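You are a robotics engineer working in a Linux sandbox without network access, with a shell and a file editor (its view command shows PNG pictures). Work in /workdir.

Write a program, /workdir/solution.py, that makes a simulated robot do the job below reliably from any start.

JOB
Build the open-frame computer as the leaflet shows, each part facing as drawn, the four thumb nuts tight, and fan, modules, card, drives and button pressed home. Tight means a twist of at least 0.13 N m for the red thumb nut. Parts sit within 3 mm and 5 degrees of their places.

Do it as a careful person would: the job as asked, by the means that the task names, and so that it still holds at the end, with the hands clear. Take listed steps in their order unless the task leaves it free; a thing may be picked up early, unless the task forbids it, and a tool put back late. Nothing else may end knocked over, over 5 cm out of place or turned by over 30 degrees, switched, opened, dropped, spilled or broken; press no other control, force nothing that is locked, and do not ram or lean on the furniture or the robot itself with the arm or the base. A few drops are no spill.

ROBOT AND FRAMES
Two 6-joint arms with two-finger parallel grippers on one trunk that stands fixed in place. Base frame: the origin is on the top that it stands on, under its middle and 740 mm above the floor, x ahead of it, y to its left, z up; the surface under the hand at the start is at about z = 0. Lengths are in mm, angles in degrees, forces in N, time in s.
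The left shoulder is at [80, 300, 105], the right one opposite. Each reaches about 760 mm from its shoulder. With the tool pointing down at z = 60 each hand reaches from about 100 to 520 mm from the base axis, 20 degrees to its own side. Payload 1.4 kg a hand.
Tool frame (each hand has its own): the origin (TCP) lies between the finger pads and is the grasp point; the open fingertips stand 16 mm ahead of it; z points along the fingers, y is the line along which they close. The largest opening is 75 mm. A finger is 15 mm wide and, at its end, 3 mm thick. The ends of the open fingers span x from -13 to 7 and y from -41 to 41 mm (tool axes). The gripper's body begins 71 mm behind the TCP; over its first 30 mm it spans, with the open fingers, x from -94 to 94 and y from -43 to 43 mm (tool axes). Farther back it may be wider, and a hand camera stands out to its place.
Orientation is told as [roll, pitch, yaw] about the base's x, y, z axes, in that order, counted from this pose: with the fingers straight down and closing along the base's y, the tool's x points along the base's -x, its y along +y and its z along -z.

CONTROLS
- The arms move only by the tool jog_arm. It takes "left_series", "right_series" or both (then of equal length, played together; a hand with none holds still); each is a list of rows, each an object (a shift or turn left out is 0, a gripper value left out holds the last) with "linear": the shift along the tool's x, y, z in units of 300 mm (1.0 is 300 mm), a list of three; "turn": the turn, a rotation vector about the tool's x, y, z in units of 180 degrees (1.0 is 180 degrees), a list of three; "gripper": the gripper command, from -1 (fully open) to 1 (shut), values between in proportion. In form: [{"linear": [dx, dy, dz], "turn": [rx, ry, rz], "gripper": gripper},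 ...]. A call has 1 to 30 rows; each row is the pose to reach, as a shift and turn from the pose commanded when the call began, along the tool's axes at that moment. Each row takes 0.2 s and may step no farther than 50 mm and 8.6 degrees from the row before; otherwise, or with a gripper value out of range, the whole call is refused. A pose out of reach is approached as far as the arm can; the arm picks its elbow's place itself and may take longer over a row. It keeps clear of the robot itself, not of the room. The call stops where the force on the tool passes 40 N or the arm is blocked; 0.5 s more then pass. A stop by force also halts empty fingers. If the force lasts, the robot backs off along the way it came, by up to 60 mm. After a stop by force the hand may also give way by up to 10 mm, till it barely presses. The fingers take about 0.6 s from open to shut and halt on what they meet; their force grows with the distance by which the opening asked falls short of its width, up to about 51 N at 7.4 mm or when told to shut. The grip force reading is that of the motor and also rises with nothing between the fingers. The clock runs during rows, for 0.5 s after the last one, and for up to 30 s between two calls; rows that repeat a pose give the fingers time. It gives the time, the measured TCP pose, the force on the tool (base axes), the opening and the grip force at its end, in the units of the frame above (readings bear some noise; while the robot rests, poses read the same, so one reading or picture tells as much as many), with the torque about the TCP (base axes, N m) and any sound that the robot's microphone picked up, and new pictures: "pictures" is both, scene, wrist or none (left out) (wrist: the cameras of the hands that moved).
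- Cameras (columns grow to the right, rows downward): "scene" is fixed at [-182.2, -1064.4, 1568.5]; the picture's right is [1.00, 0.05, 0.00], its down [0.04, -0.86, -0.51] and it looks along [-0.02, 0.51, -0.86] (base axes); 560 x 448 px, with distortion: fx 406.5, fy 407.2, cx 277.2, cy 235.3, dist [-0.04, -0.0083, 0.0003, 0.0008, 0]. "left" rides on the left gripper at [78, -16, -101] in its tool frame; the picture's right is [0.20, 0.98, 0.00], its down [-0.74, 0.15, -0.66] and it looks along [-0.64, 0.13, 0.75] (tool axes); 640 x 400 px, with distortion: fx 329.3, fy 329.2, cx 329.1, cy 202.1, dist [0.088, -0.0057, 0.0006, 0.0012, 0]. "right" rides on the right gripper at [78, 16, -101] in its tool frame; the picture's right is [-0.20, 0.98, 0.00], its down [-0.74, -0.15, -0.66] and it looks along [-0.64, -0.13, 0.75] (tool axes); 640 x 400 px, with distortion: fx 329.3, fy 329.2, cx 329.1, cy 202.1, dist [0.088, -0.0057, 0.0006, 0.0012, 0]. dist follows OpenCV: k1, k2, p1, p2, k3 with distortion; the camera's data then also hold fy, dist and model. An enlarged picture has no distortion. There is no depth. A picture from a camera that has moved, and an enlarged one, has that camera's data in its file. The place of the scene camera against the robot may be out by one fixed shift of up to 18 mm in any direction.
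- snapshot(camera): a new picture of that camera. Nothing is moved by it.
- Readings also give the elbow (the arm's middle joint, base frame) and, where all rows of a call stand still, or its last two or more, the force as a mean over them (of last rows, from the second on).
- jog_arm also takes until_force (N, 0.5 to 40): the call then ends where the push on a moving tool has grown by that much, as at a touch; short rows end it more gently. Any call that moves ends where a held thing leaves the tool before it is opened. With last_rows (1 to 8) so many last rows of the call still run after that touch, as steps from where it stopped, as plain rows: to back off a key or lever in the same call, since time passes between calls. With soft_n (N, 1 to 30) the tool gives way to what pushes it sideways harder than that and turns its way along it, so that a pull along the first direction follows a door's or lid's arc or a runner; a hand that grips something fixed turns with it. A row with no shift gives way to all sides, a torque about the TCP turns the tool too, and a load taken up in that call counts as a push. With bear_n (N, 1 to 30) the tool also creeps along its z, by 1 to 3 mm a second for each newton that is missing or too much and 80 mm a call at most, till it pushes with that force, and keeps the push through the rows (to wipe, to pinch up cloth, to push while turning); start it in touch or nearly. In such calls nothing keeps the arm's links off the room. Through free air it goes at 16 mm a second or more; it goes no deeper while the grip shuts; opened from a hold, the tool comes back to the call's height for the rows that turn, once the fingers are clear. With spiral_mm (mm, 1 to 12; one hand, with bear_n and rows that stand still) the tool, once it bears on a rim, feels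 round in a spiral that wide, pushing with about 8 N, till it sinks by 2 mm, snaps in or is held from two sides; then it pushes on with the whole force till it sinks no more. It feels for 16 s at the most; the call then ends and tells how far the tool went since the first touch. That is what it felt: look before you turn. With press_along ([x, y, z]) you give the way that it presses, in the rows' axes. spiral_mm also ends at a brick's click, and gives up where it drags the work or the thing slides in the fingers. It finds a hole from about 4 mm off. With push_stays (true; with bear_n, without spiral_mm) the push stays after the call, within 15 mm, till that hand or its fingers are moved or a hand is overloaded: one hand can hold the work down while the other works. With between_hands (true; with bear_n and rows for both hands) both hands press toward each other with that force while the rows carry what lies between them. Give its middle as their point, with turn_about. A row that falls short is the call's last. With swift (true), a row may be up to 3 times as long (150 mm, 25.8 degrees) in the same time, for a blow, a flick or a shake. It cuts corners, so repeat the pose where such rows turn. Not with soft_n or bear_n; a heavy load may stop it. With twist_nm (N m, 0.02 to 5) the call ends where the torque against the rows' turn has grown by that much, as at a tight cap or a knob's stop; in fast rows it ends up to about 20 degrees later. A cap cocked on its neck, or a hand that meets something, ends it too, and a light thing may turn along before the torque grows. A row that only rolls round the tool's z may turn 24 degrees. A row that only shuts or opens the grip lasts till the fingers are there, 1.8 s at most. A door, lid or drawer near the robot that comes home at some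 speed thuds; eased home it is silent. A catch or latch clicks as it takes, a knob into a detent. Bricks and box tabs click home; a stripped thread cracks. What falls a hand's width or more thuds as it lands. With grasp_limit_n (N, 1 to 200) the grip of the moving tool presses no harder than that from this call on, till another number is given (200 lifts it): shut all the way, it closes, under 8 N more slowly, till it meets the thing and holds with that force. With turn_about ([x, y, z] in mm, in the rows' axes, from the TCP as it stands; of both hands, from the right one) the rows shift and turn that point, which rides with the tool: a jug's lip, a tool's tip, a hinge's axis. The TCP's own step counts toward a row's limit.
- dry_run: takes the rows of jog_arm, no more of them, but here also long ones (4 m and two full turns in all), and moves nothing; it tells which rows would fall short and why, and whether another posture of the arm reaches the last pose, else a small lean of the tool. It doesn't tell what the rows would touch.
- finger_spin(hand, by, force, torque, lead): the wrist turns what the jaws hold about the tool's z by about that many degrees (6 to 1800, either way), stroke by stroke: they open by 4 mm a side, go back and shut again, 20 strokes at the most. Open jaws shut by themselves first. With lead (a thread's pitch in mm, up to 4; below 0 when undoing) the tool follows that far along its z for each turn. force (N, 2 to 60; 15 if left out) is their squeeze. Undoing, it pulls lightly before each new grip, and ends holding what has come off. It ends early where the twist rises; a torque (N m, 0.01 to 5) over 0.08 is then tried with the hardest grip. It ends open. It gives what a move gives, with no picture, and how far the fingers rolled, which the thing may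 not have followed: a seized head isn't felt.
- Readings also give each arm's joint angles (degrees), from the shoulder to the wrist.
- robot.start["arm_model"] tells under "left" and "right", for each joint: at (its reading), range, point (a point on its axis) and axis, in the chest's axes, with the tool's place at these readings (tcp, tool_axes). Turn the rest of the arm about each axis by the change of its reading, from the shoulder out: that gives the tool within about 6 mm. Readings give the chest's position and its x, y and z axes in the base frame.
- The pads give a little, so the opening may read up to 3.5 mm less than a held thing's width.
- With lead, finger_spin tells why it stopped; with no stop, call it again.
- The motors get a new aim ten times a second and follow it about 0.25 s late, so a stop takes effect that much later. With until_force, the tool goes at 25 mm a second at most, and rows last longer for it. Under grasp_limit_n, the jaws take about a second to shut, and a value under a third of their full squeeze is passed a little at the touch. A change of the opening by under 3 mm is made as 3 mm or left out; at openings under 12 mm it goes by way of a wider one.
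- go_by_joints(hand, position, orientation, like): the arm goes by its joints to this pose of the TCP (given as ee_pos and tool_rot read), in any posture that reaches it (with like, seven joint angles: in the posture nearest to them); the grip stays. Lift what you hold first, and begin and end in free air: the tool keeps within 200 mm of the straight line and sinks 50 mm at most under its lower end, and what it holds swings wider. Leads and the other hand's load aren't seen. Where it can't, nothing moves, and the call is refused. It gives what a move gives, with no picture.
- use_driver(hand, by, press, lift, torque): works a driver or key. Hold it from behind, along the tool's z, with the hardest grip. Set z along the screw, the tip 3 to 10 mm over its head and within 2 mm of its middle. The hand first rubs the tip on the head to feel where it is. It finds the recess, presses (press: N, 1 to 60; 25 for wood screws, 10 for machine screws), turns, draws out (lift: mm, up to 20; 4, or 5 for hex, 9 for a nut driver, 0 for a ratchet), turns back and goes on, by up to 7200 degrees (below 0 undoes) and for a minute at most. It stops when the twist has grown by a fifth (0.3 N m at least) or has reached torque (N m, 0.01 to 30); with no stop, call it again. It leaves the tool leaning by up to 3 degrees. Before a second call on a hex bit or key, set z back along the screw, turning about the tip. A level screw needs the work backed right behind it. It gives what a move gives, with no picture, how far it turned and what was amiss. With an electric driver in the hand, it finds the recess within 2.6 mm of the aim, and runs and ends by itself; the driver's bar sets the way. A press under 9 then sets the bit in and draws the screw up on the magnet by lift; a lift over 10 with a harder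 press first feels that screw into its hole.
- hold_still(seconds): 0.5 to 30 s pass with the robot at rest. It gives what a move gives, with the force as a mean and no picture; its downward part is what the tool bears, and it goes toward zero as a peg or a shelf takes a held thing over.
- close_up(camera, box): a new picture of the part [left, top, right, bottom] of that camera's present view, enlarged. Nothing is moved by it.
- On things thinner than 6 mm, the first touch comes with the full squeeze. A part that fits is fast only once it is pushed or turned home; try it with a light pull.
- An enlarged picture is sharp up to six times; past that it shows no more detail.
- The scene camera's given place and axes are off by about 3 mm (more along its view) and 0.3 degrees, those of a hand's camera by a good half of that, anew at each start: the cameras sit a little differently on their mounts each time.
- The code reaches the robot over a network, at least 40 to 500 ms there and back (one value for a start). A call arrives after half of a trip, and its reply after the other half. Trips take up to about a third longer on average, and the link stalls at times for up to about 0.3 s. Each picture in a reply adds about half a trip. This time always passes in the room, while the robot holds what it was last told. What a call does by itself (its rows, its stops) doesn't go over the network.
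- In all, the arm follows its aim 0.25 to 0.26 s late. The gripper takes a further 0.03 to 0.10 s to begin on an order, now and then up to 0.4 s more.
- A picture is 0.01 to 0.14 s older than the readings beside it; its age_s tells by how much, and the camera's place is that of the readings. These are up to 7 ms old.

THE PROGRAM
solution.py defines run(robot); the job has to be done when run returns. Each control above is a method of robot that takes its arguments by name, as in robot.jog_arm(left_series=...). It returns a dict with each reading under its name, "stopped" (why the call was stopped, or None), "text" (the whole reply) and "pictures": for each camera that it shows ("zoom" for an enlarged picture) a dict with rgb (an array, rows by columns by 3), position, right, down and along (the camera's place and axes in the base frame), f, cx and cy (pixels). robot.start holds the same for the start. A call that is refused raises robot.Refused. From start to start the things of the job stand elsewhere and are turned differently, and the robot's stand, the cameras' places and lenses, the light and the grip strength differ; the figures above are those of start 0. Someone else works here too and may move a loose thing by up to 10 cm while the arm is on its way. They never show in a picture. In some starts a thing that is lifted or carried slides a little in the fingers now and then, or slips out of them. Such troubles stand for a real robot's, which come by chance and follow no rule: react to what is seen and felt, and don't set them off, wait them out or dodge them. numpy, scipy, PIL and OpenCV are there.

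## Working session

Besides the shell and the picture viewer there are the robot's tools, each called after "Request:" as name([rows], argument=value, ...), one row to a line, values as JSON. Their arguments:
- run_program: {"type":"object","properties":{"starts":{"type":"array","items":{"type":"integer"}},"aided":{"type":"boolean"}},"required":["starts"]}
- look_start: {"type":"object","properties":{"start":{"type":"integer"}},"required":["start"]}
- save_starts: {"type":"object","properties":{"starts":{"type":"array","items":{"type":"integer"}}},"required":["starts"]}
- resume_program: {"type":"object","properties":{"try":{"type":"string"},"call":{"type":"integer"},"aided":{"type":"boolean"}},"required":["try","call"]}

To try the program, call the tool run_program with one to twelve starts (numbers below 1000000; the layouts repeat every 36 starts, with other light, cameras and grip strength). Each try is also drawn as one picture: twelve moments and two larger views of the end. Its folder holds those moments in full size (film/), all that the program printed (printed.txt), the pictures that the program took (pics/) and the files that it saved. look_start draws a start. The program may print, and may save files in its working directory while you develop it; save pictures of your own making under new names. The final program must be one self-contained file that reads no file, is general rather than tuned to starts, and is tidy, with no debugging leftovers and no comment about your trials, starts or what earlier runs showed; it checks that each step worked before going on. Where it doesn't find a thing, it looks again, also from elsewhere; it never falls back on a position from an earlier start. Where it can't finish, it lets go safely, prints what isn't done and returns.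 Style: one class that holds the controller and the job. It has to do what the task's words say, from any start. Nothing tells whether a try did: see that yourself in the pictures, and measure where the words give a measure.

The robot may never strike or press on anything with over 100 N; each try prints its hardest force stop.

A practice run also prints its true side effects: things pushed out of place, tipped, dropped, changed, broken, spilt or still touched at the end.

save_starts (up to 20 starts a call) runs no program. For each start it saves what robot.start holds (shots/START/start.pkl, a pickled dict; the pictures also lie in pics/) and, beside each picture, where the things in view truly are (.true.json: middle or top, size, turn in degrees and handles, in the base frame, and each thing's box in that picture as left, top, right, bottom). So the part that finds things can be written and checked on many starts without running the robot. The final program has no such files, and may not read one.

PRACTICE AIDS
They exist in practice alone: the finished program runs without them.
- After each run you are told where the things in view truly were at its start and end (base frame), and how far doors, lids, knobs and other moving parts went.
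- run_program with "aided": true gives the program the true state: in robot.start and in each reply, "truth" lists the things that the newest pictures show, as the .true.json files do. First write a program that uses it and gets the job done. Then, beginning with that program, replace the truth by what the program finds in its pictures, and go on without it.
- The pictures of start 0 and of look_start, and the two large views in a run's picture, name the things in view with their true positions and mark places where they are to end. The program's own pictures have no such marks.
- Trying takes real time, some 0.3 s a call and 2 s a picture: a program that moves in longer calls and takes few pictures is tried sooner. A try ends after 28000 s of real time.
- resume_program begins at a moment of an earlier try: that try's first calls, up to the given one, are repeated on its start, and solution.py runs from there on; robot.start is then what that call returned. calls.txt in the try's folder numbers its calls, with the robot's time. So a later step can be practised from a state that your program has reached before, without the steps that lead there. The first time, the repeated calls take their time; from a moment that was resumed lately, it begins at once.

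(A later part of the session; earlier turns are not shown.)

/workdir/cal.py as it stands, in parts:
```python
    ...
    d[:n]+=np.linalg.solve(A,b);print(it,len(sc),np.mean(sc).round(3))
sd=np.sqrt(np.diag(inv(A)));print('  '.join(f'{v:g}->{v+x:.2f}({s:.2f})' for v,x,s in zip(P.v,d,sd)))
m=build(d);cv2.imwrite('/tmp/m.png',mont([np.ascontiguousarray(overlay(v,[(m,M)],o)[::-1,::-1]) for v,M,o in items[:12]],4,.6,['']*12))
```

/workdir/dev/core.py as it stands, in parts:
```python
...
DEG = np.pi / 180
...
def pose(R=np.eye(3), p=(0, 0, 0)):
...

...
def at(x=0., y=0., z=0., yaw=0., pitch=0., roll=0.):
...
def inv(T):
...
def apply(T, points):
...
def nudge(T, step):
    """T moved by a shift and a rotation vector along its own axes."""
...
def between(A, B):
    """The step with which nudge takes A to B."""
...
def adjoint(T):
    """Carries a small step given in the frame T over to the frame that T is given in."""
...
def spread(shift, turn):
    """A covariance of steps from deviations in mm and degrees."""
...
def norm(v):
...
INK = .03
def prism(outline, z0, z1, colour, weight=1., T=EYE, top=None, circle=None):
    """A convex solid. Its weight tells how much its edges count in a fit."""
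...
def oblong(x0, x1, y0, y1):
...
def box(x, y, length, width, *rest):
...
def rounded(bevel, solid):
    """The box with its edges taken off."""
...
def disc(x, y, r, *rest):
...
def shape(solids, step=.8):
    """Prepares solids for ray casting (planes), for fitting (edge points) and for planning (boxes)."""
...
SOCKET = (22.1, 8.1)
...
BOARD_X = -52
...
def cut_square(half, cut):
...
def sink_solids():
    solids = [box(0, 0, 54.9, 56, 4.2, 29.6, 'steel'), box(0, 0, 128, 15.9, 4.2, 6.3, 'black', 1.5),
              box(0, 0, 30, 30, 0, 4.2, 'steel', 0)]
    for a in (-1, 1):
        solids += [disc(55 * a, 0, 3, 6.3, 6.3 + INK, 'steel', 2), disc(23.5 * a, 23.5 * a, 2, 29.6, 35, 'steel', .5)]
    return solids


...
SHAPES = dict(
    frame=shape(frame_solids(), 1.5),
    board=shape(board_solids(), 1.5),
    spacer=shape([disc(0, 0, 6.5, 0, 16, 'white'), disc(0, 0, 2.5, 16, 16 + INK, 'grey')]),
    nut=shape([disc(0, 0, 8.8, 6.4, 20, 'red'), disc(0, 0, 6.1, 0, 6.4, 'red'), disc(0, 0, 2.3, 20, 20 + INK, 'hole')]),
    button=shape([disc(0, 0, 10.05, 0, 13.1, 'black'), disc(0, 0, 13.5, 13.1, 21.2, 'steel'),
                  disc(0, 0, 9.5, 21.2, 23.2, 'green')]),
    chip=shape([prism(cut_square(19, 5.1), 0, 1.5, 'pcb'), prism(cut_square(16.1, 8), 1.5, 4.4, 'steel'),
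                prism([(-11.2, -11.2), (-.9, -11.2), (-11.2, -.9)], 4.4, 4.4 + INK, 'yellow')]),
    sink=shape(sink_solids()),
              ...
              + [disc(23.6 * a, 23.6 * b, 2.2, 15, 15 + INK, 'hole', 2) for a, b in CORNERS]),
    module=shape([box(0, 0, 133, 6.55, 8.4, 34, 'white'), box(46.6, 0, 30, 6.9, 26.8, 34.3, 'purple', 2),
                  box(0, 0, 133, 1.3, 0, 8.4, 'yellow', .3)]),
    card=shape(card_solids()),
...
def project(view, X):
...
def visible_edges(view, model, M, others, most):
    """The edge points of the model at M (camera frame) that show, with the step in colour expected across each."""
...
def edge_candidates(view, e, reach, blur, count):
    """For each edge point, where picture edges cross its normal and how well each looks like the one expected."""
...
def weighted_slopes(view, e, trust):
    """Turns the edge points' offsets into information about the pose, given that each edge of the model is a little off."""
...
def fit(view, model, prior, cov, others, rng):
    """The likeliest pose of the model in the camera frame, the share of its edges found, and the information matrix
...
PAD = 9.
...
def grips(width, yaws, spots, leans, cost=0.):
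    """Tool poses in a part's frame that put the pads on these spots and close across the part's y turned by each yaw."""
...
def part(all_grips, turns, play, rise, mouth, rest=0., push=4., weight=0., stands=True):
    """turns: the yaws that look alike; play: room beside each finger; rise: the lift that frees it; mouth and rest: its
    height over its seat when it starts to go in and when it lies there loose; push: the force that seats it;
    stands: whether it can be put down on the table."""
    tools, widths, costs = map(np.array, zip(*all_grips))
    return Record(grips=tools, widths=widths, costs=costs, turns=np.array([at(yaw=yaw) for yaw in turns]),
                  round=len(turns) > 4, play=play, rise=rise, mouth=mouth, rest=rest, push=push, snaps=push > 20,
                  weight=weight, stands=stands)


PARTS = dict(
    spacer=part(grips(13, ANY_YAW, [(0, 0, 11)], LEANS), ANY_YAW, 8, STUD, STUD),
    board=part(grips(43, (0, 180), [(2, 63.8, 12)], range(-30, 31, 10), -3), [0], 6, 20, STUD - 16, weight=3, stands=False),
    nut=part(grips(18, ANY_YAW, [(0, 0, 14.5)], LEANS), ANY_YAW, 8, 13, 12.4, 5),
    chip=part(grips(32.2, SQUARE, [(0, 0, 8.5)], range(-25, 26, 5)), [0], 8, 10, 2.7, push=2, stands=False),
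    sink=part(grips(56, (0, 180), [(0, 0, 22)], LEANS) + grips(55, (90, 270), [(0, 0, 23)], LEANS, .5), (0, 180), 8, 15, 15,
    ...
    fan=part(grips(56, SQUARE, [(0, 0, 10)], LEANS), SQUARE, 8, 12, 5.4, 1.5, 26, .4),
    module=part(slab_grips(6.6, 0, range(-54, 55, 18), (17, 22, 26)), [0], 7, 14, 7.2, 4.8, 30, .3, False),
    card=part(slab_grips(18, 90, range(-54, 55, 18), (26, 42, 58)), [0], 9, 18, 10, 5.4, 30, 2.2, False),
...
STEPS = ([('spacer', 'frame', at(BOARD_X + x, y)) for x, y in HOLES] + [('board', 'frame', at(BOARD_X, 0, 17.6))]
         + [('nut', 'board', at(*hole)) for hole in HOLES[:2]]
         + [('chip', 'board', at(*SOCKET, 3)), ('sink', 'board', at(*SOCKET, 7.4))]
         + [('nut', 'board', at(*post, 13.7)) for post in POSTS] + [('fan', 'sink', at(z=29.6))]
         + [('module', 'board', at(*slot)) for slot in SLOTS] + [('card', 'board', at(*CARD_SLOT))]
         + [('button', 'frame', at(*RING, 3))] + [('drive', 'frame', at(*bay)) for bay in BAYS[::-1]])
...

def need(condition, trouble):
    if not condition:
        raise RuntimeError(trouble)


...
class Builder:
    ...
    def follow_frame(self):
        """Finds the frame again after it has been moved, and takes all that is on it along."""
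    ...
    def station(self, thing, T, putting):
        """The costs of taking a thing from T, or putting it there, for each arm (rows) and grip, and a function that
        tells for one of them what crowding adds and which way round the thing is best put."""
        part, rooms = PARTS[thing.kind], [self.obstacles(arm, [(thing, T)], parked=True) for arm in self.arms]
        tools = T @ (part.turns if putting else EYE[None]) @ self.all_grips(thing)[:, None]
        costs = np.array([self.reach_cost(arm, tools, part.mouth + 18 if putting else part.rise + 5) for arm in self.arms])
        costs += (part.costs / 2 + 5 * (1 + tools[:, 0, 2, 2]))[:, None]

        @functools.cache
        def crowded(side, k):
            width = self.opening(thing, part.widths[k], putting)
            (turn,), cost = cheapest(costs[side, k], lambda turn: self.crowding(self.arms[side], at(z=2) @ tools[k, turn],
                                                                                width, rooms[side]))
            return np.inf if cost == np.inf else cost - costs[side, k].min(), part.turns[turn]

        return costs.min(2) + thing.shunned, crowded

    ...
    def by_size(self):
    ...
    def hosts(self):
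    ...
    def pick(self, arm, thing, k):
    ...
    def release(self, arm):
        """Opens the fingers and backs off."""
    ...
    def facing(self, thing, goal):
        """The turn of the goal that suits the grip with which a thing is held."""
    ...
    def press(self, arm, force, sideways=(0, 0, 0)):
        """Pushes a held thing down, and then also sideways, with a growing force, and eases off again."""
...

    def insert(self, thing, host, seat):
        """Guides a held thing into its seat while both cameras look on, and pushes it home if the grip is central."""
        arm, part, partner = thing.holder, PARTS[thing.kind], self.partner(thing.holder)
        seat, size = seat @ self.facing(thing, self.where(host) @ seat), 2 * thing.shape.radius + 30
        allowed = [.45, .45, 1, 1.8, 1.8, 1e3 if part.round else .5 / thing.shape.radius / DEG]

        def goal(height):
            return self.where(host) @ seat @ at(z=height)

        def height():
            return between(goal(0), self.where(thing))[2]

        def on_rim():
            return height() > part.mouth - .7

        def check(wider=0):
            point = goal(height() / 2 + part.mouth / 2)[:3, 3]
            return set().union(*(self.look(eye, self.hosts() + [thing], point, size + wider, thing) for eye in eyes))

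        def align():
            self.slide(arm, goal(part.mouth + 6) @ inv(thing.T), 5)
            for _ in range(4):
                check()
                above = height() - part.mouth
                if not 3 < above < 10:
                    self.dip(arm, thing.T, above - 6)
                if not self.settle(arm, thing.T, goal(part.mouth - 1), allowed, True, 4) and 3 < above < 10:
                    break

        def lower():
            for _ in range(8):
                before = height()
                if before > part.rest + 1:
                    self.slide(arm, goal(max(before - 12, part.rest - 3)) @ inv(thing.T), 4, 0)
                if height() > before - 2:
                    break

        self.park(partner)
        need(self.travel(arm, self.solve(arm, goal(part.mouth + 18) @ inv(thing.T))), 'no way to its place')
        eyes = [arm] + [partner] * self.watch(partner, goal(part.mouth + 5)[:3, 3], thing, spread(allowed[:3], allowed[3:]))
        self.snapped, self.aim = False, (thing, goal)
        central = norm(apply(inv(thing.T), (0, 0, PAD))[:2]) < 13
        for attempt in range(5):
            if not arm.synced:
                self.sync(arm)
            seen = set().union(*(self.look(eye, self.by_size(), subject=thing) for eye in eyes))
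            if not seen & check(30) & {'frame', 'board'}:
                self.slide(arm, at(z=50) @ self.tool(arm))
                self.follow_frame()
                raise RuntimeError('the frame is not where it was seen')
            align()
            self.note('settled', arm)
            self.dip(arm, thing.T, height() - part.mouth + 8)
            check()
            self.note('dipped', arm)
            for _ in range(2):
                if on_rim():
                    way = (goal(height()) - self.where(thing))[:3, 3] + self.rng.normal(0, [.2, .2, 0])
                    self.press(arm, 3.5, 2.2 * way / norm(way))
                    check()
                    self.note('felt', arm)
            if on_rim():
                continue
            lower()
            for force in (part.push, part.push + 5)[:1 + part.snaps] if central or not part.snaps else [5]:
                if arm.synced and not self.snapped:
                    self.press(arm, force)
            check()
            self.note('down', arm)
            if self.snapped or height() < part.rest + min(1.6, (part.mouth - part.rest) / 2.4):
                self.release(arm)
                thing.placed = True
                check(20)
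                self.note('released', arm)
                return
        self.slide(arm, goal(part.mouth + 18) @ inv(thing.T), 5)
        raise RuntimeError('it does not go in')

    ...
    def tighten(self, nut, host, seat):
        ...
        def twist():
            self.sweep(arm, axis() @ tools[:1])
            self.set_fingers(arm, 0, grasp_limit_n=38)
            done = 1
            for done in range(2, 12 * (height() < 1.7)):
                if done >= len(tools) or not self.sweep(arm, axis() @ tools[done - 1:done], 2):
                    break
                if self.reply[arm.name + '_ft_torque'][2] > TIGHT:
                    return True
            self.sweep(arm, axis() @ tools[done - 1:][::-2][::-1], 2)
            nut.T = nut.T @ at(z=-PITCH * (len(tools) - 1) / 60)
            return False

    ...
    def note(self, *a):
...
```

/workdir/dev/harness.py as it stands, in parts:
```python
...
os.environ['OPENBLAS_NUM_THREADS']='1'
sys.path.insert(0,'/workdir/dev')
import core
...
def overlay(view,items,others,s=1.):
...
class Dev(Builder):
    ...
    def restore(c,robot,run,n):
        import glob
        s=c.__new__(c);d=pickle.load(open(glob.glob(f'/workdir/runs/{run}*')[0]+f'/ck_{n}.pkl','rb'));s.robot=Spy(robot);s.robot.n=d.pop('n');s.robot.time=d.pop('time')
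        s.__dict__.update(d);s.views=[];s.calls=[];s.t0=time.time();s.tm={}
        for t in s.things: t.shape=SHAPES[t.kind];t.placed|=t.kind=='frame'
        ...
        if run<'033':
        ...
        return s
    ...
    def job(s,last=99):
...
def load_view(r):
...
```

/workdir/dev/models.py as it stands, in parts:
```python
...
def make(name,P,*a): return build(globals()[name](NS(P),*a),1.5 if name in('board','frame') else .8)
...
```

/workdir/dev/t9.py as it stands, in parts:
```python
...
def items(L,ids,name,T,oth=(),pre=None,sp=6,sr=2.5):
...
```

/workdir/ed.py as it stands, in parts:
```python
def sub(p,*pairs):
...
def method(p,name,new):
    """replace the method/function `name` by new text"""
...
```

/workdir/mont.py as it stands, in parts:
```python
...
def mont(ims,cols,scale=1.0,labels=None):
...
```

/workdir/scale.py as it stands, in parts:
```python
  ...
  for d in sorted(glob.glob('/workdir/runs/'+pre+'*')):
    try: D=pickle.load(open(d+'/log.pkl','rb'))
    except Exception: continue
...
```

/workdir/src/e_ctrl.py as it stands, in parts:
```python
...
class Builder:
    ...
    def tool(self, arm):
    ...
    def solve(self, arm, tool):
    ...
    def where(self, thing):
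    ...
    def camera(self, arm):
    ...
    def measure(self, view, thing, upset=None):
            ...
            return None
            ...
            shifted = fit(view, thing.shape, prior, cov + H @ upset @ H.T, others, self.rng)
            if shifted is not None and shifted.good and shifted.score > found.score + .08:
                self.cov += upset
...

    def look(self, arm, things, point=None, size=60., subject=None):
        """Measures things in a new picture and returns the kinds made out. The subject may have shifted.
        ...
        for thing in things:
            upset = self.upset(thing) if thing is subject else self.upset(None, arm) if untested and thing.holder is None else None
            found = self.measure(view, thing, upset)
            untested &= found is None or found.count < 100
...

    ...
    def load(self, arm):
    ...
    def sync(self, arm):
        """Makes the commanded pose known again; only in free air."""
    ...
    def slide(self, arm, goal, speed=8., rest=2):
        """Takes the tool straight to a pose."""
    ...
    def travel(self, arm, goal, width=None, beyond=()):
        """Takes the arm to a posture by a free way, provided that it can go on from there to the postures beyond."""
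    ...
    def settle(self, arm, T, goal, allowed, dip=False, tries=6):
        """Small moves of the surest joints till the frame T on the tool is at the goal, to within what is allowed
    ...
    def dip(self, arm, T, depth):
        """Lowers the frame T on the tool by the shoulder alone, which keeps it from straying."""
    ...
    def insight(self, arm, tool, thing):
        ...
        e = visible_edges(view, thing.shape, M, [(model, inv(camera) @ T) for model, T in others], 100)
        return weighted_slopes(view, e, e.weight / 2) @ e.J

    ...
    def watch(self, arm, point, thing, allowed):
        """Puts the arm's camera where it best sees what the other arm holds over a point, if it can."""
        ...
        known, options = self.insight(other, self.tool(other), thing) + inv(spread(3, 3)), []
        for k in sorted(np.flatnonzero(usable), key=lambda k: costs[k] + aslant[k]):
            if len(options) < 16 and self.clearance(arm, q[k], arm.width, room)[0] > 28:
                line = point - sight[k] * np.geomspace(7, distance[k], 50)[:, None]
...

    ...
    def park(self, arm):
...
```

View /tmp/m.png

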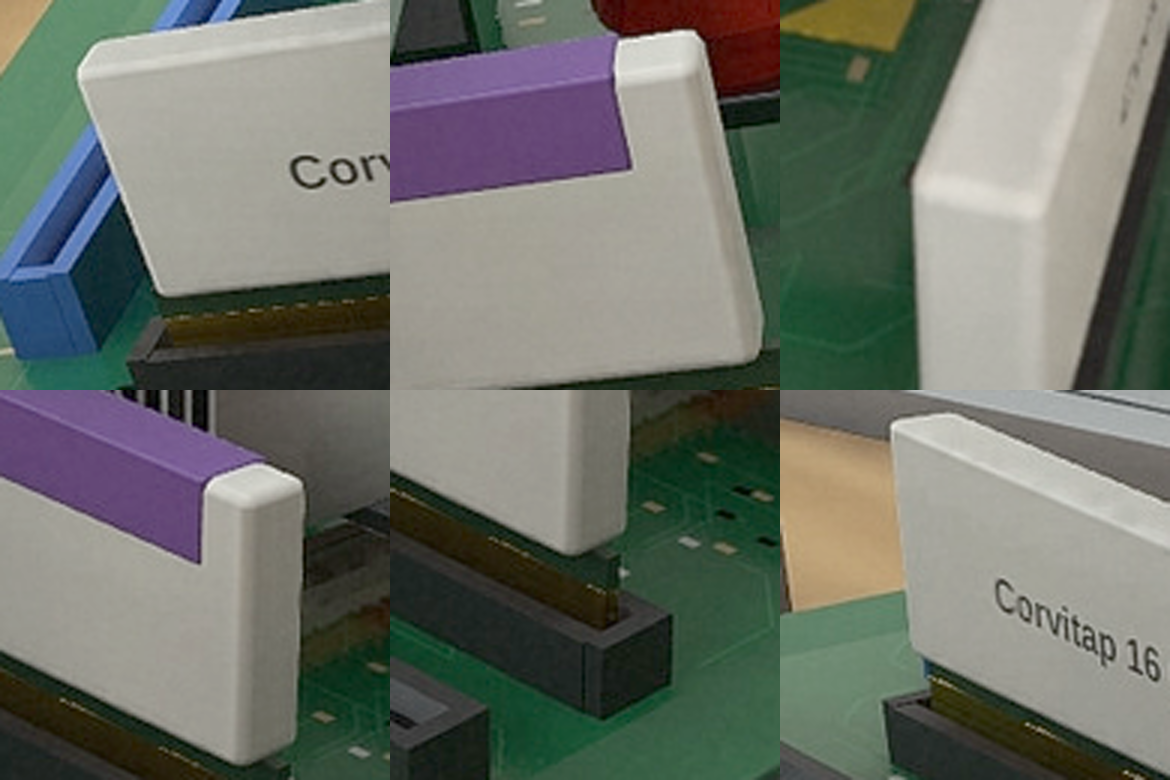

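```bash
cd /workdir && cat > cal2.py <<'E'
# cal2.py kind runs... : dims of a part from two-camera pairs anchored on its host
import sys,glob,copy;sys.path.insert(0,'/workdir/dev')
from harness import *
from mont import mont
class Par:
    def __init__(s): s.d=np.zeros(60);s.i=0;s.v=[]
    def __call__(s,v):
        if len(s.v)<=s.i: s.v.append(v)
        s.i+=1;return v+s.d[s.i-1]
P=Par()
def B(x0,x1,y0,y1,z0,z1,*r): return prism(oblong(x0,x1,y0,y1),z0,z1,*r)
exec(open('cal2_models.py').read())
kind=sys.argv[1];make=globals()[kind]
def build(d):
    P.d=d;P.i=0;return shape(make())
rng=np.random.default_rng(0);groups=[]
for pre in sys.argv[2:]:
  for d in sorted(glob.glob('/workdir/runs/'+pre+'*')):
    try: D=pickle.load(open(d+'/log.pkl','rb'))
    except Exception: continue
    V=D['views'];moves={c['n'] for c in D['calls']};own=[]
    for i in range(len(V)-1):
        a,b=V[i:i+2]
        if a['arm']==b['arm'] or b['call']!=a['call']+1 or min(a['f'],b['f'])<400: continue
        g=[]
        for r in (a,b):
            h=[f for f in r['fits'] if f[0] in('board','frame') and f[2]>.5];t=[f for f in r['fits'] if f[0]==kind and f[2]>.5]
            if h and t: g.append((r,max(h,key=lambda f:f[0]=='board' and kind not in('drive','button')or f[0]=='frame' and kind in('drive','button')),t[0]))
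        if len(g)==2 and g[0][1][0]==g[1][1][0] and norm((inv(g[0][1][1])@g[0][2][1]-inv(g[1][1][1])@g[1][2][1])[:3,3])<4: own.append(g)
    key=np.array([np.r_[[apply(inv(x[2][1]),(0,0,0)) for x in g]].ravel() for g in own]);pick=[0]*bool(own)
    while own and len(pick)<min(10,len(own)) and cdist(key,key[pick]).min(1).max()>6: pick.append(int(cdist(key,key[pick]).min(1).argmax()))
    groups+=[own[k] for k in pick]
groups=[groups[k] for k in rng.permutation(len(groups))[:24]];items=[]
for g in groups:
    vs=[]
    for r,h,t in g:
        v=load_view(r);o=lambda k,M:[x for x in v.scene if not (x[0] is SHAPES[k] and norm(x[1][:3,3]-M[:3,3])<15)]
        f=fit(v,SHAPES[h[0]],h[1],spread(.7,.2),o(h[0],h[1]),rng);C=inv(f.info+inv(spread(1.5,.3)))+spread(.08,.02)
        vs.append(Record(v=v,H=f.M,C=C,o=o(kind,t[1]),x=np.zeros(6)))
    items.append(Record(vs=vs,R=inv(vs[0].H)@g[0][2][1]))
print(len(items),'pairs');d=np.zeros(60);build(d);n=len(P.v)
for it in range(7):
    m=build(d);dE=[]
    for j in range(n):
        for h in(.002,-.002):
            e=build(d+h*np.eye(60)[j]).edges
            if e.shape==m.edges.shape: break
        dE.append((e-m.edges)[:,:7]/h)
    dE=np.array(dE);mi=copy.copy(m);mi.edges=m.edges.copy();mi.edges[:,9]=np.arange(len(m.edges));A=np.eye(n)/1.**2;b=-d[:n]/1.**2;sc=[];back=[]
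    for item in items:
        H=np.zeros((18+n,18+n));g=np.zeros(18+n);H[:6,:6]=inv(spread(3,3))
        for k,w in enumerate(item.vs):
            v=w.v;M=w.M=nudge(w.H,w.x)@item.R;e=visible_edges(v,mi,M,w.o,500);fine=float(np.clip(v.f/900,.7,1.5));s=(3,2.2,1.6,1.2,1,1,1)[it]*fine;off,q=edge_candidates(v,e,max(5*fine,3*s),fine,4);idx=e.run.astype(int)
            be=q*np.exp(-.5*(off/s)**2);t=be.sum(1);res=(be*off).sum(1)/(t+1e-9);wt=t/(t+.15)/s**2*np.minimum(e.weight,1);sc.append(be.max(1)@e.weight/e.weight.sum())
            K=(dE[:,idx,:3]*e.J[:,:3]).sum(2).T;cyl=m.edges[idx,6]!=0
            if cyl.any():
                X=apply(M,m.edges[idx,:3]);side=np.sign(((e.u-project(v,X))*e.n).sum(1))*np.sign(m.edges[idx,6]);K+=(dE[:,idx,6]*cyl*side*v.f/e.depth).T
            run=m.edges[idx,9];R=run==np.unique(run)[:,None];fl=R@((.06*v.f/e.depth)**2+(.25*fine)**2)/R.sum(1);sh=R*wt
            F=np.zeros((len(wt),18+n));F[:,:6]=e.J;F[:,6+6*k:12+6*k]=e.J@adjoint(inv(item.R));F[:,18:]=K
            W=F.T*wt-(sh@F).T/(sh.sum(1)+1/fl)@sh;H+=W@F;g+=W@res;sl=slice(6+6*k,12+6*k);H[sl,sl]+=inv(w.C);g[sl]-=inv(w.C)@w.x
        S=H[18:,:18]@inv(H[:18,:18]);A+=H[18:,18:]-S@H[:18,18:];b+=g[18:]-S@g[:18];back.append((H,g))
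    step=np.linalg.solve(A,b)*(it>0);d[:n]+=step
    for item,(H,g) in zip(items,back):
        x=np.linalg.solve(H[:18,:18],g[:18]-H[:18,18:]@step);item.R=nudge(item.R,x[:6])
        for k,w in enumerate(item.vs): w.x+=x[6+6*k:12+6*k]
    print(it,np.mean(sc).round(3),end='; ')
sd=np.sqrt(np.diag(inv(A)));print('\n'+'  '.join(f'{v:g}->{v+x:.2f}({s:.2f})' for v,x,s in zip(P.v,d,sd)))
seats=[at(*SOCKET,7.4)@s if h=='sink' else s for k,h,s in STEPS if k==kind]
print(' '.join(str(min((apply(inv(s)@i.R,(0,0,0)) for s in seats),key=norm).round(1)) for i in items))
m=build(d);cv2.imwrite('/tmp/m.png',mont([np.ascontiguousarray(overlay(w.v,[(m,w.M)],w.o)[::-1,::-1]) for i in items[:3] for w in i.vs],3,.66,['']*6))
E
cat > cal2_models.py <<'E'
def module():
    h,e=P(3.35),P(65.8);g=P(3.5);z=P(9.5);t=34
    return [rounded(P(.7),B(-e,e,-h,h,z,t,'white')),B(P(31.5),P(61.5),-g,g,P(27),P(34.2),'purple',2),B(-66.5,66.5,-.6,.6,0,z,'pcb',0),B(-66.5,66.5,-.65,.65,P(0),P(6),'yellow',.3)]
E
python cal2.py module 033 034 035 036 038
```

```text
24 pairs
0 0.664; 1 0.702; 2 0.745; 3 0.715; 4 0.668; 5 0.698; 6 0.722; 
3.35->3.22(0.01)  65.8->64.91(0.04)  3.5->3.55(0.01)  9.5->8.95(0.04)  0.7->0.00(0.01)  31.5->30.25(0.05)  61.5->60.05(0.05)  27->26.38(0.04)  34.2->34.24(0.03)  0->0.51(0.05)  6->5.19(0.04)
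[ 1.3 -0.7 25.8] [ 2.8 -1.5 12.7] [3.3 0.5 7. ] [ 1.2 -2.5 27.3] [-0.2 -0.2  5.7] [-0.4 -1.6 13.1] [-0.  -0.2  6.8] [ 0.2  0.4 -0.1] [3.4 0.5 7.1] [ 1.5 -0.2 29.2] [0.3 0.4 5.6] [-0.1  0.2 11.9] [ 0.3 -0.2  5.4] [ 0.2 -0.3  5.3] [ 4.1  0.9 23.2] [-0.  -0.2  5.5] [-0.3  0.2  5.1] [ 2.5  0.  13.1] [ 3.4 -1.5 10.6] [-0.2 -1.5 26.4] [ 0.1 -0.2  4.8] [ 0.3 -0.4  5.9] [ 0.5 -0.  -1.4] [ 0.8 -0.2 26.5]
```

View /tmp/m.png

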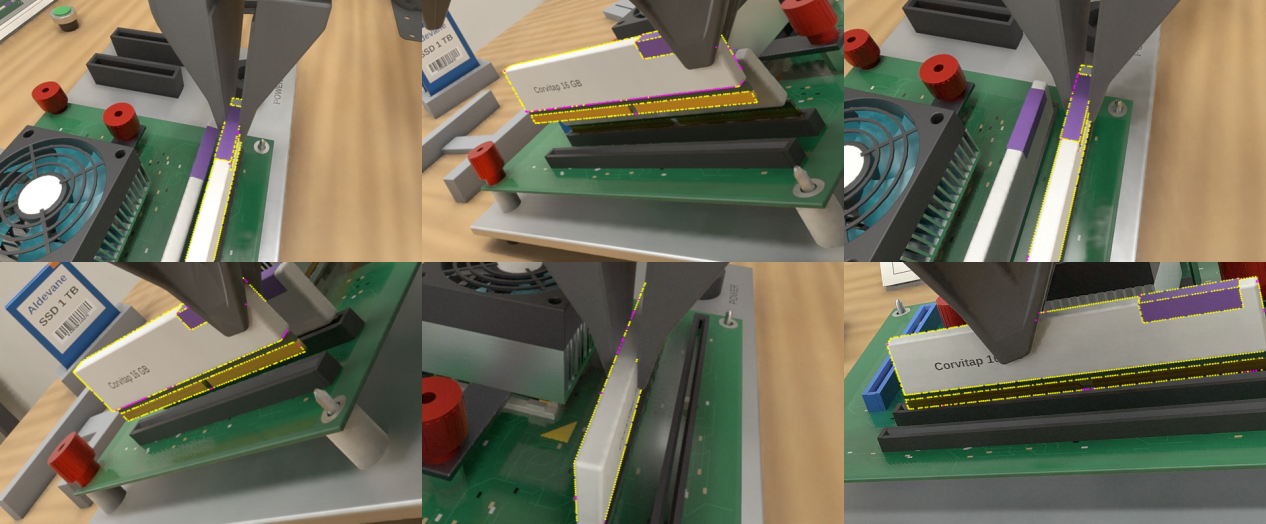

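```bash
cd /workdir && cat > cal2_models.py <<'E'
BV=float(os.environ.get('bv',.7))
def module():
    h,e=P(3.35),P(65.1);g=P(3.55);z=P(9);t=34
    return [rounded(BV,B(-e,e,-h,h,z,t,'white')),B(P(30.25),P(60.05),-g,g,P(26.4),P(34.2),'purple',2),B(-66.5,66.5,-.6,.6,0,z,'pcb',0),B(-66.5,66.5,-.65,.65,P(.5),P(5.2),'yellow',.3)]
def card():
    h,top,bot,end=P(8.9),70.5,P(11.4),P(67.5);g=P(6.15);bx=P(8.9)
    s=[rounded(1.4,B(-h,h,P(-75),end,bot,top,'black')),B(-g,g,P(-68.35),P(-20.05),top,top+INK,'green',2),B(-bx,bx,end,P(68.75),P(11.6),P(76),'steel',.5),B(-.8,.8,-42,43,0,bot,'yellow',0)]
    face=at(h,yaw=90,roll=90);z,r1,r2=P(39.4),P(25.25),P(22.6)
    for y in(-40,P(22.5)): s+=[disc(y,z,r1,0,INK,'green',1,face),disc(y,z,r2,0,2*INK,'black',1,face)]
    return s
def drive():
    h,z=P(3.4),P(6);g=P(3.7);w=P(28.2);e=P(35)
    return [rounded(BV,B(-h,h,-e,e,z,100,'blue')),B(-g,g,P(19.9),P(35.3),P(94.5),P(100.3),'orange',2),B(-h,h,-35,P(23),P(0),z,'black',.5),B(-w,w,P(31.2),P(92.2),0,INK,'white',1,at(h,yaw=90,roll=90))]
def fan():
    t=15;c=P(23.6);r=P(2.2);w=P(56)
    return [box(0,0,w,w,P(0),t,'black'),disc(0,0,P(26.3),t,t+INK,'teal',.5),disc(0,0,7.5,t,t+2*INK,'white',0)]+[disc(c*a,c*b,r,t,t+INK,'hole',2) for a,b in CORNERS]
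def button():
    a,b=P(13.1),21.2
    return [disc(0,0,P(10.05),P(0),a,'black'),disc(0,0,P(13.5),a,b,'steel'),disc(0,0,P(9.5),b,P(23.2),'green')]
def spacer():
    t=P(16)
    return [disc(0,0,P(6.5),0,t,'white'),disc(0,0,P(2.5),t,t+INK,'grey')]
def nut():
    t=P(20);z=P(6.4)
    return [disc(0,0,P(8.8),z,t,'red'),disc(0,0,P(6.1),0,z,'red'),disc(0,0,P(2.3),t,t+INK,'hole')]
def chip():
    t=P(4.4);z=P(1.5);a=P(-11.2);b=P(-.9)
    return [prism(cut_square(P(19),P(5.1)),0,z,'pcb'),prism(cut_square(P(16.1),P(8)),z,t,'steel'),prism([(a,a),(b,a),(a,b)],t,t+INK,'yellow')]
def sink():
    t=P(29.6);z=6.3;c=P(23.5);x=P(55);r=P(3);pt=P(35)
    s=[box(0,0,P(54.9),P(56),P(4.2),t,'steel'),box(0,0,P(128),P(15.9),P(4.2),z,'black',1.5),box(0,0,30,30,0,4.2,'steel',0)]
    for a in(-1,1): s+=[disc(x*a,0,r,z,z+INK,'steel',2),disc(c*a,c*a,2,t,pt,'steel',.5)]
    return s
E
(for b in 0 .45 .8; do bv=$b python cal2.py module 033 034 035 036 038 | cut -c1-330; done) > /tmp/a.txt & (for k in spacer nut chip sink fan; do echo $k; python cal2.py $k 036 038 | cut -c1-420; done; ) > /tmp/b.txt; wait; cat /tmp/a.txt /tmp/b.txt
```

```text
24 pairs
0 0.7; 1 0.76; 2 0.765; 3 0.741; 4 0.719; 5 0.722; 6 0.722; 
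3.35->3.33(0.01)  65.1->64.87(0.04)  3.55->3.53(0.01)  9->9.19(0.03)  30.25->30.23(0.05)  60.05->59.99(0.05)  26.4->26.62(0.03)  34.2->34.50(0.03)  0.5->0.63(0.05)  5.2->5.33(0.04)
[ 1.4 -0.5 25.6] [ 2.9 -1.3 12.6] [3.5 0.7 6.9] [ 1.4 -2.4 27.2] [-0.1  0.   5.5] [-0.3 -1.4 13. ] [ 0.2 -0.1  6.7] [ 0.2  0.3 -0.3] [3.6 0.7 7. ] [ 1.5 -0.  29. ] [0.3 0.2 5.4] [ 0.2  0.4 11.7] [ 0.3 -0.1  5.2] [ 0.4 -0.1  5.2] [ 4.1  1.1 23.1] [ 0.  -0.1  5.3] [-0.2  0.1  5.4] [ 2.5  0.2 12.9] [ 3.4 -1.7 10.4] [-0.2 -1.7 26.2]
24 pairs
0 0.665; 1 0.746; 2 0.743; 3 0.724; 4 0.706; 5 0.707; 6 0.707; 
3.35->3.28(0.01)  65.1->65.14(0.04)  3.55->3.54(0.01)  9->8.39(0.03)  30.25->30.27(0.05)  60.05->60.09(0.05)  26.4->26.21(0.04)  34.2->34.09(0.03)  0.5->0.31(0.05)  5.2->4.99(0.04)
[ 1.4 -0.7 25.9] [ 2.9 -1.4 12.9] [3.2 0.7 7.1] [ 1.1 -2.4 27.4] [-0.1 -0.1  5.9] [-0.4 -1.5 13.3] [-0.  -0.1  6.9] [0.2 0.3 0. ] [3.3 0.7 7.3] [ 1.5 -0.1 29.4] [0.3 0.2 5.7] [-0.1  0.3 12. ] [ 0.3 -0.1  5.5] [ 0.1 -0.1  5.4] [ 4.1  1.  23.4] [-0.1 -0.1  5.7] [-0.1  0.1  5.3] [ 2.5  0.1 13.3] [ 3.3 -1.6 10.8] [-0.3 -1.6 26.5] [ 
24 pairs
0 0.662; 1 0.733; 2 0.751; 3 0.735; 4 0.648; 5 0.645; 6 0.643; 
3.35->3.41(0.01)  65.1->65.27(0.04)  3.55->3.53(0.01)  9->8.25(0.03)  30.25->30.23(0.05)  60.05->60.13(0.06)  26.4->26.19(0.04)  34.2->33.99(0.04)  0.5->0.23(0.05)  5.2->4.92(0.04)
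[ 1.4 -0.5 25.9] [ 3.  -1.3 12.9] [3.3 0.8 7.2] [ 1.1 -2.3 27.5] [-0.   0.   5.8] [-0.4 -1.4 13.4] [-0.  -0.   6.9] [0.2 0.1 0.1] [3.3 0.9 7.2] [ 1.5 -0.  29.4] [0.2 0.1 5.9] [-0.1  0.4 12.1] [ 0.3 -0.   5.6] [0.1 0.  5.5] [ 4.1  1.1 23.4] [-0.  -0.1  5.7] [-0.2 -0.1  5.1] [ 2.5  0.2 13.3] [ 3.2 -1.8 10.9] [-0.3 -1.8 26.6] [0.2 
spacer
24 pairs
0 0.613; 1 0.649; 2 0.656; 3 0.649; 4 0.65; 5 0.651; 6 0.659; 
16->16.12(0.03)  6.5->6.50(0.01)  2.5->2.50(0.02)
[-0.6 -5.  52.7] [0.5 0.2 0.2] [-0.3 -0.5  0.4] [ 0.3 -0.4  0.1] [-1.7  2.2 33.2] [ 1.7  2.2 47.9] [-0.4 -0.5  1.1] [ 1.1  0.5 48.4] [ 0.7  0.7 48.6] [-0.4 -1.  47.6] [ 0.2 -1.2 48.1] [0.4 0.1 0.4] [-0.1 -0.5 22.7] [-0.2 -0.2 -0.2] [ 0.4 -0.1  0.3] [-0.2  0.7  0.4] [-0.7 -0.4  0.2] [-0.6  1.3 23.4] [-1.5 -1.4 48.9] [0.1 0.3 0.4] [-0.7  0.5  1.9] [ 0.6 -0.8  0.4] [ 0.5 -0.6  0.1] [-0.1  0.7 37.2]
nut
24 pairs
0 0.755; 1 0.788; 2 0.778; 3 0.762; 4 0.755; 5 0.766; 6 0.769; 
20->20.09(0.03)  6.4->6.09(0.03)  8.8->8.80(0.01)  6.1->6.12(0.01)  2.3->2.28(0.02)
[0.2 0.8 4. ] [-0.5  0.3  4.1] [-0.9 -2.4 17. ] [-0.  -0.   4.7] [-0.8  0.1 20.9] [ 0.  -1.6 18.3] [-0.1  0.1 18.5] [0.4 0.4 4. ] [0.6 1.  4. ] [ 0.6  0.2 30.6] [-0.1  0.1  4.6] [ 1.1 -0.2 31.9] [-0.2  0.4  7.5] [0.4 0.6 4. ] [-0.3  0.1  4.1] [0.1 0.8 3.9] [-1.5 -0.1 32. ] [-0.6 -0.2 11.9] [ 0.6 -0.3  3.9] [ 0.1  1.1 18.8] [0.6 0.8 3.9] [-1.6 -0.7 18.3] [0.5 0.7 4. ] [-0.1  0.4  4.8]
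chip
24 pairs
0 0.677; 1 0.67; 2 0.663; 3 0.644; 4 0.631; 5 0.647; 6 0.652; 
4.4->4.31(0.02)  1.5->1.54(0.02)  -11.2->-11.04(0.01)  -0.9->-0.71(0.03)  19->18.82(0.01)  5.1->5.05(0.03)  16.1->15.93(0.01)  8->7.91(0.03)
[ 0.4 -0.  19.3] [0.7 0.3 2.2] [ 1.7 -1.6 17.6] [ 0.2 -0.1  0. ] [0.  1.5 8.2] [ 1.   0.7 21.7] [ 0.6  1.5 20.8] [1.1 1.4 8.1] [-1.1 -1.1 20.9] [ 0.6  0.5 20.6] [-0.6  0.5  2.2] [ 0.4 -0.3 20.3] [ 1.5 -0.1  7.7] [-1.8 -0.2 20.1] [ 0.2 -0.1  0. ] [-0.8 -1.1  9.3] [-0.3  0.4  6.8] [-0.3  0.3  0.1] [0.2 0.1 0.1] [1.2 1.  8. ] [-0.7 -2.  19.6] [-0.8 -1.5  7.8] [-2.2 -1.7 21. ] [ 1.7  0.4 20.3]
sink
24 pairs
0 0.649; 1 0.618; 2 0.584; 3 0.542; 4 0.513; 5 0.518; 6 0.521; 
29.6->29.51(0.02)  23.5->23.56(0.01)  55->55.04(0.02)  3->2.82(0.02)  35->34.87(0.03)  54.9->55.34(0.03)  56->56.15(0.02)  4.2->4.33(0.02)  128->127.79(0.05)  15.9->15.86(0.02)  4.2->3.74(0.02)
[ 1.7  1.7 20.3] [-0.1 -0.8  1.1] [ 0.6 -0.7  7.5] [ 1.7  0.6 21.6] [-0.6 -0.8  0.6] [ 0.2  1.8 23.6] [ 0.5 -0.4 19.7] [ 0.5 -0.5  0.4] [ 1.5 -0.5  1. ] [ 1.3 -0.7  0.8] [0.9 0.8 0.7] [ 0.3 -0.8  0.8] [-0.1 -0.6 35.5] [-2.4  1.9 31.9] [ 1.9 -0.1 33.7] [ 2.5  0.8 17. ] [-0.4 -0.9  5.7] [ 2.8  0.4 32.4] [ 1.5 -0.6 33.6] [ 0.6 -0.9  1.2] [-0.4  0.6  0.5] [ 0.3 -0.9  8. ] [ 1.9  2.1 32.6] [ 0.4 -1.   7.6]
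fan
24 pairs
0 0.687; 1 0.691; 2 0.669; 3 0.639; 4 0.62; 5 0.626; 6 0.628; 
23.6->23.57(0.01)  2.2->2.14(0.01)  56->55.90(0.02)  0->0.20(0.02)  26.3->26.13(0.02)
[ 0.5 -0.6  1.5] [-0.5 -0.  27.2] [1.1 1.1 1.8] [ 1.5  1.7 12.1] [ 2.1 -0.3 13.1] [0.8 0.4 1.7] [ 0.9 -0.5  0.4] [ 0.4 -0.6  1.6] [-0.5  0.5  2. ] [ 1.3 -0.2 11.2] [ 0.6  0.7 11.5] [ 0.8 -0.6  1.6] [ 4.4 -1.  25.1] [ 1.2  0.9 25.1] [ 2.9  1.1 23.4] [-0.3 -2.7 24.2] [ 2.8  4.8 25. ] [-0.6 -1.   0.4] [ 0.2 -0.7 12.6] [ 0.4 -0.6  1.6] [-0.3 -0.3 11.8] [-0.2  0.8 25.4] [ 1.1 -0.6  1.5] [1.  1.  1.6]
```

```bash
cd /workdir && grep -h "DONE nut" runs/03[68]*/log.txt | sed 's/.*est \[//;s/\].*//' | awk '{printf "%s ",$3} END{print ""}'; grep -h "DONE sink\|DONE fan\|DONE chip" runs/03[68]*/log.txt | sed 's/.*DONE //;s/true.*//' | sort | cut -c1-60; for k in card drive button; do echo $k; bv=.4 python cal2.py $k 03 | cut -c1-520; done
```

```text
-0.17 -0.04 0.06 0.05 0.43 -0.1 0.08 0.12 0.39 1.2 -0.1 0.07 0.43 0.88 0.03 -0.14 -0.12 -0.17 0.04 0.22 0.12 0.03 -0.14 -0.62 -0.25 -0.07 0.5 0.45 -0.58 -0.09 0.5 0.35 0.02 0.26 0.32 -0.69 -0.15 0.32 -0.31 -0.07 0.33 0.62 0.17 -0.09 0.33 0.64 0.1 -0.07 -0.14 -0.37 0.55 1.22 -0.2 -0.05 -0.22 0.06 0.57 0.03 -0.13 0.94 -0.1 
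chip est [ 0.11  0.23  0.05 -0.16 -0.07 -0.14] 
chip est [ 0.23 -0.11  0.01 -0.08 -0.02  0.06] 
chip est [ 0.28 -0.08  0.02  0.01 -0.02 -0.24] 
chip est [ 0.28 -0.16 -0.06 -0.02  0.09  0.15] 
chip est [ 0.7  -0.04 -0.02 -0.19 -0.2  -0.12] 
chip est [-0.05  0.17 -0.02 -0.32 -0.04  0.03] 
chip est [-0.15  0.36  0.07  0.11 -0.03  0.1 ] 
chip est [-0.19  0.32 -0.03 -0.21  0.08 -0.11] 
chip est [-0.32  0.27  0.06 -0.12  0.03  0.04] 
chip est [-0.85 -0.01 -0.42 -0.11  0.01  0.17] 
chip est [-4.28  0.16 -4.25  0.41 -5.4   1.9 ] 
fan est [ 0.18  0.58 -0.04 -0.27 -0.01  0.27] 
fan est [ 0.22 -0.55 -0.31  0.55  0.06  0.03] 
fan est [-0.26  0.55  0.08 -0.1   0.1  -0.29] 
fan est [0.01 0.08 0.05 0.13 0.27 0.46] 
sink est [ 0.38 -0.74  0.51 -0.08 -0.08  0.13] 
sink est [ 0.5  -0.61  0.4  -0.07 -0.   -0.21] 
sink est [ 0.52 -0.51  0.32 -0.12  0.52  0.49] 
sink est [ 1.07 -0.17  0.22  0.14  0.12  0.28] 
sink est [-0.07  0.97  1.51  0.21 -1.44  0.06] 
sink est [-0.47  0.88  0.17 -0.02  0.01 -0.32] 
sink est [-0.96 -1.05  0.4  -0.05 -0.21  0.1 ] 
sink est [-1.   -0.96  0.41  0.16 -0.41  0.55] 
sink est [-1.6   0.6   0.82  0.16 -0.45  0.16] 
sink est [0.1  0.87 0.35 0.1  0.28 0.09] 
card
7 pairs
0 0.688; 1 0.68; 2 0.647; 3 0.583; 4 0.572; 5 0.61; 6 0.613; 
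8.9->8.88(0.04)  11.4->11.54(0.08)  67.5->67.68(0.43)  6.15->6.16(0.04)  8.9->8.90(0.09)  -75->-75.75(0.43)  -68.35->-68.12(0.45)  -20.05->-19.43(0.44)  68.75->68.47(0.43)  11.6->12.02(0.25)  76->75.86(0.08)  39.4->39.40(1.00)  25.25->25.25(1.00)  22.6->22.60(1.00)  22.5->22.50(1.00)
[-0.2  0.8 -0.2] [-3.8  2.3 18.3] [-1.5 -0.2 20.4] [-0.6 -0.1 15.8] [-2.7 -1.  19.8] [-0.   0.3 -0.4] [ 4.6  3.  11.9]
drive
14 pairs
0 0.658; 1 0.728; 2 0.715; 3 0.684; 4 0.66; 5 0.665; 6 0.665; 
3.4->3.47(0.01)  6->6.30(0.14)  3.7->3.48(0.05)  28.2->28.30(0.03)  35->35.14(0.03)  19.9->18.72(0.37)  35.3->33.91(0.45)  94.5->93.53(0.58)  100.3->100.91(0.14)  23->22.73(0.12)  0->0.23(0.15)  31.2->31.61(0.13)  92.2->92.04(0.12)
[ 2.3 -3.2 43.8] [ 0.2  0.9 45.9] [ 0.5  3.1 30.1] [ 0.1 -0.   0.3] [ 0.2 -0.   0.4] [ 1.   0.5 32.3] [ 0.   0.3 16.7] [-0.1 -0.1  0.2] [-0.   0.   0.2] [ 0.1  1.2 29.9] [-1.   1.2 42.3] [-0.6  0.1 29. ] [ 0.2 -0.  16.4] [-2.9  1.6 31.1]
button
12 pairs
0 0.695; 1 0.703; 2 0.689; 3 0.642; 4 0.603; 5 0.609; 6 0.61; 
13.1->13.26(0.02)  10.05->10.26(0.03)  0->0.49(0.04)  13.5->13.50(0.02)  9.5->9.45(0.02)  23.2->23.10(0.01)
[-0.2 -0.2  1. ] [ 0.4 -0.1  6.6] [-0.5 -0.4  1.2] [-1.8  1.5 18.3] [ 0.7 -0.6 18.3] [ 0.8 -0.8 19.4] [-0.9 -0.2 31.4] [ 0.2 -0.2 -0.1] [-0.1  0.2 32.3] [-2.7  1.1 19.4] [ 0.4 -0.   6.2] [ 0.1  0.1 -0.1]
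```

```bash
cd /workdir && cat > /tmp/e1.py <<'E'
import sys;sys.path.insert(0,'/workdir')
from ed import *
sub('src/b_shapes.py',
("""    module=shape([box(0, 0, 133, 6.55, 8.4, 34, 'white'), box(46.6, 0, 30, 6.9, 26.8, 34.3, 'purple', 2),
                  box(0, 0, 133, 1.3, 0, 8.4, 'yellow', .3)]),""",
"""    module=shape([rounded(.45, box(0, 0, 130.3, 6.56, 8.4, 34, 'white')), box(45.2, 0, 29.8, 7.08, 26.2, 34.1, 'purple', 2),
                  box(0, 0, 133, 1.2, 5, 8.4, 'pcb', 0), box(0, 0, 133, 1.3, .3, 5, 'yellow', .3)]),"""),
("""    chip=shape([prism(cut_square(19, 5.1), 0, 1.5, 'pcb'), prism(cut_square(16.1, 8), 1.5, 4.4, 'steel'),
                prism([(-11.2, -11.2), (-.9, -11.2), (-11.2, -.9)], 4.4, 4.4 + INK, 'yellow')]),""",
"""    chip=shape([prism(cut_square(18.85, 5.05), 0, 1.5, 'pcb'), prism(cut_square(15.95, 7.9), 1.5, 4.3, 'steel'),
                prism([(-11.05, -11.05), (-.7, -11.05), (-11.05, -.7)], 4.3, 4.3 + INK, 'yellow')]),"""),
("box(0, 0, 54.9, 56, 4.2, 29.6, 'steel'), box(0, 0, 128, 15.9, 4.2, 6.3","box(0, 0, 55.3, 56.1, 4.2, 29.6, 'steel'), box(0, 0, 127.9, 15.9, 3.8, 6.3"),
("disc(0, 0, 8.8, 6.4, 20, 'red'), disc(0, 0, 6.1, 0, 6.4, 'red')","disc(0, 0, 8.8, 6.1, 20, 'red'), disc(0, 0, 6.1, 0, 6.1, 'red')"))
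sub('src/d_parts.py',("7, 14, 7.2, 4.8, 30","7, 14, 7.2, 5.5, 30"),("grips(32.2,","grips(32,"),("('sink', 'board', at(*SOCKET, 7.4))","('sink', 'board', at(*SOCKET, 7.7))"),
("""    return Record(grips=tools, widths=widths, costs=costs,""","""    return Record(grips=tools, widths=widths, costs=costs, aside=(norm((tools @ at(z=PAD))[:, :2, 3]) > 13) & (push > 20),
                 """),
("""def need(condition""",'''def mouth_height(kind, seat):
    """How high over its seat a part starts to go in; two of the studs are short."""
    return PARTS[kind].mouth - 4 * (kind == 'spacer' and (seat[0, 3] - BOARD_X) * seat[1, 3] < 0)


def need(condition'''))
sub('src/g_plan.py',("costs += (part.costs / 2 + 5 *","costs += (part.costs / 2 + 4 * putting * part.aside + 5 *"))
sub('src/i_nuts.py',("height() < 1.7","height() < 2.4"))
sub('src/e_ctrl.py',
("if shifted is not None and shifted.good and shifted.score > found.score + .08:","if shifted is not None and shifted.good and shifted.score > found.score + .08 and shifted.count > .7 * found.count:"),
("""            upset = self.upset(thing) if thing is subject else self.upset(None, arm) if untested and thing.holder is None else None
""","""            upset = self.upset(None, arm) if untested and thing.holder is None else None
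            if thing is subject and thing.holder is not self.partner(arm):
                upset = self.upset(thing)
"""),
("return weighted_slopes(view, e, e.weight / 2) @ e.J","return weighted_slopes(view, e, e.weight / 2 * np.clip(norm(e.change) ** 2, .05, 1)) @ e.J"),
("""key=lambda k: costs[k] + aslant[k]):
            if len(options) < 16""","""key=lambda k: costs[k] + aslant[k] * (1, .2)[k % 2] + .5 * (1 - k % 2)):
            if len(options) < 36"""))
method('src/h_hand.py','insert','''    def insert(self, thing, host, seat):
        """Guides a held thing into its seat while both cameras look on, and pushes it home if the grip is central."""
        arm, part, partner = thing.holder, PARTS[thing.kind], self.partner(thing.holder)
        seat, size = seat @ self.facing(thing, self.where(host) @ seat), 2 * thing.shape.radius + 30
        allowed, mouth = [.45, .45, 1, 1.8, 1.8, 1e3 if part.round else .5 / thing.shape.radius / DEG], mouth_height(thing.kind, seat)

        def goal(height):
            return self.where(host) @ seat @ at(z=height)

        def height():
            return between(goal(0), self.where(thing))[2]

        def on_rim():
            return height() > mouth - .7

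        def check(wider=0):
            point = goal(height() / 2 + mouth / 2)[:3, 3]
            return set().union(*(self.look(eye, self.hosts() + [thing], point, size + wider, thing) for eye in eyes))

        def align():
            self.slide(arm, goal(mouth + 6) @ inv(thing.T), 5)
            for _ in range(4):
                check()
                above = height() - mouth
                if not 3 < above < 10:
                    self.dip(arm, thing.T, above - 6)
                if not self.settle(arm, thing.T, goal(mouth - 1), allowed, True, 4) and 3 < above < 10:
                    break

        def feel():
            """Touching the rim tells the depth at which the camera sees a small thing; then it is pushed toward the hole."""
            if part.round and self.reply[arm.name + '_force'][2] > 3:
                sight = self.where(thing)[:3, 3] - self.camera(arm)[:3, 3]
                shift = sight / max(-sight[2], norm(sight) / 2) * np.clip(height() - mouth - .3, 0, 2.5)
                thing.T = thing.T @ pose(p=shift @ self.where(thing)[:3, :3])
            way = (goal(height()) - self.where(thing))[:3, 3] + self.rng.normal(0, [.2, .2, 0])
            self.press(arm, 3.5, 2.2 * way / norm(way))

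        def lower():
            for _ in range(8):
                before = height()
                if before > part.rest + 1:
                    self.slide(arm, goal(max(before - 12, part.rest - 3)) @ inv(thing.T), 4, 0)
                if height() > before - 2:
                    break

        def loosely_in():
            step = between(goal(part.rest), self.where(thing))
            return step[2] < min(3, (mouth - part.rest) / 2.2) and norm(step[:2]) < 2.5

        self.park(partner)
        need(self.travel(arm, self.solve(arm, goal(mouth + 18) @ inv(thing.T))), 'no way to its place')
        self.snapped, self.aim = False, (thing, goal)
        central = norm(apply(inv(thing.T), (0, 0, PAD))[:2]) < 13
        for attempt in range(5):
            if not arm.synced:
                self.sync(arm)
            if attempt in (0, 2):
                eyes = [arm] + [partner] * self.watch(partner, goal(mouth + 5)[:3, 3], thing, spread(allowed[:3], allowed[3:]))
            seen = set().union(*(self.look(eye, self.by_size(), subject=thing) for eye in eyes))
            if not seen & check(30) & {'frame', 'board'}:
                self.slide(arm, at(z=50) @ self.tool(arm))
                self.follow_frame()
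                raise RuntimeError('the frame is not where it was seen')
            align()
            self.note('settled', arm)
            self.dip(arm, thing.T, height() - mouth + 8)
            check()
            self.note('dipped', arm)
            for _ in range(2):
                if on_rim():
                    feel()
                    check()
                    self.note('felt', arm)
            if on_rim():
                continue
            lower()
            for force in (part.push, part.push + 5)[:1 + part.snaps] if central or not part.snaps else [5]:
                if arm.synced and not self.snapped:
                    self.press(arm, force)
            check()
            self.note('down', arm)
            if self.snapped or loosely_in() and (attempt > 0 or not (central and part.snaps)):
                self.release(arm)
                thing.placed = True
                check(20)
                self.note('released', arm)
                return
        self.slide(arm, goal(mouth + 18) @ inv(thing.T), 5)
        raise RuntimeError('it does not go in')
''')
E
python /tmp/e1.py && ./mk.sh && cat > solution.py <<'E'
import sys; sys.path.insert(0,'/workdir/dev')
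from harness import *
def run(robot): Dev(robot).job()
E
cp solution.py dev/stub.py; python -c "
import sys; sys.path.insert(0,'/workdir/dev')
from harness import *
print(PARTS['module'].aside.mean(),PARTS['board'].aside.any())"; python -m pyflakes dev/core.py 2>&1 | head
```

```text
0.8905109489051095 False
python3.13: No module named pyflakes
```

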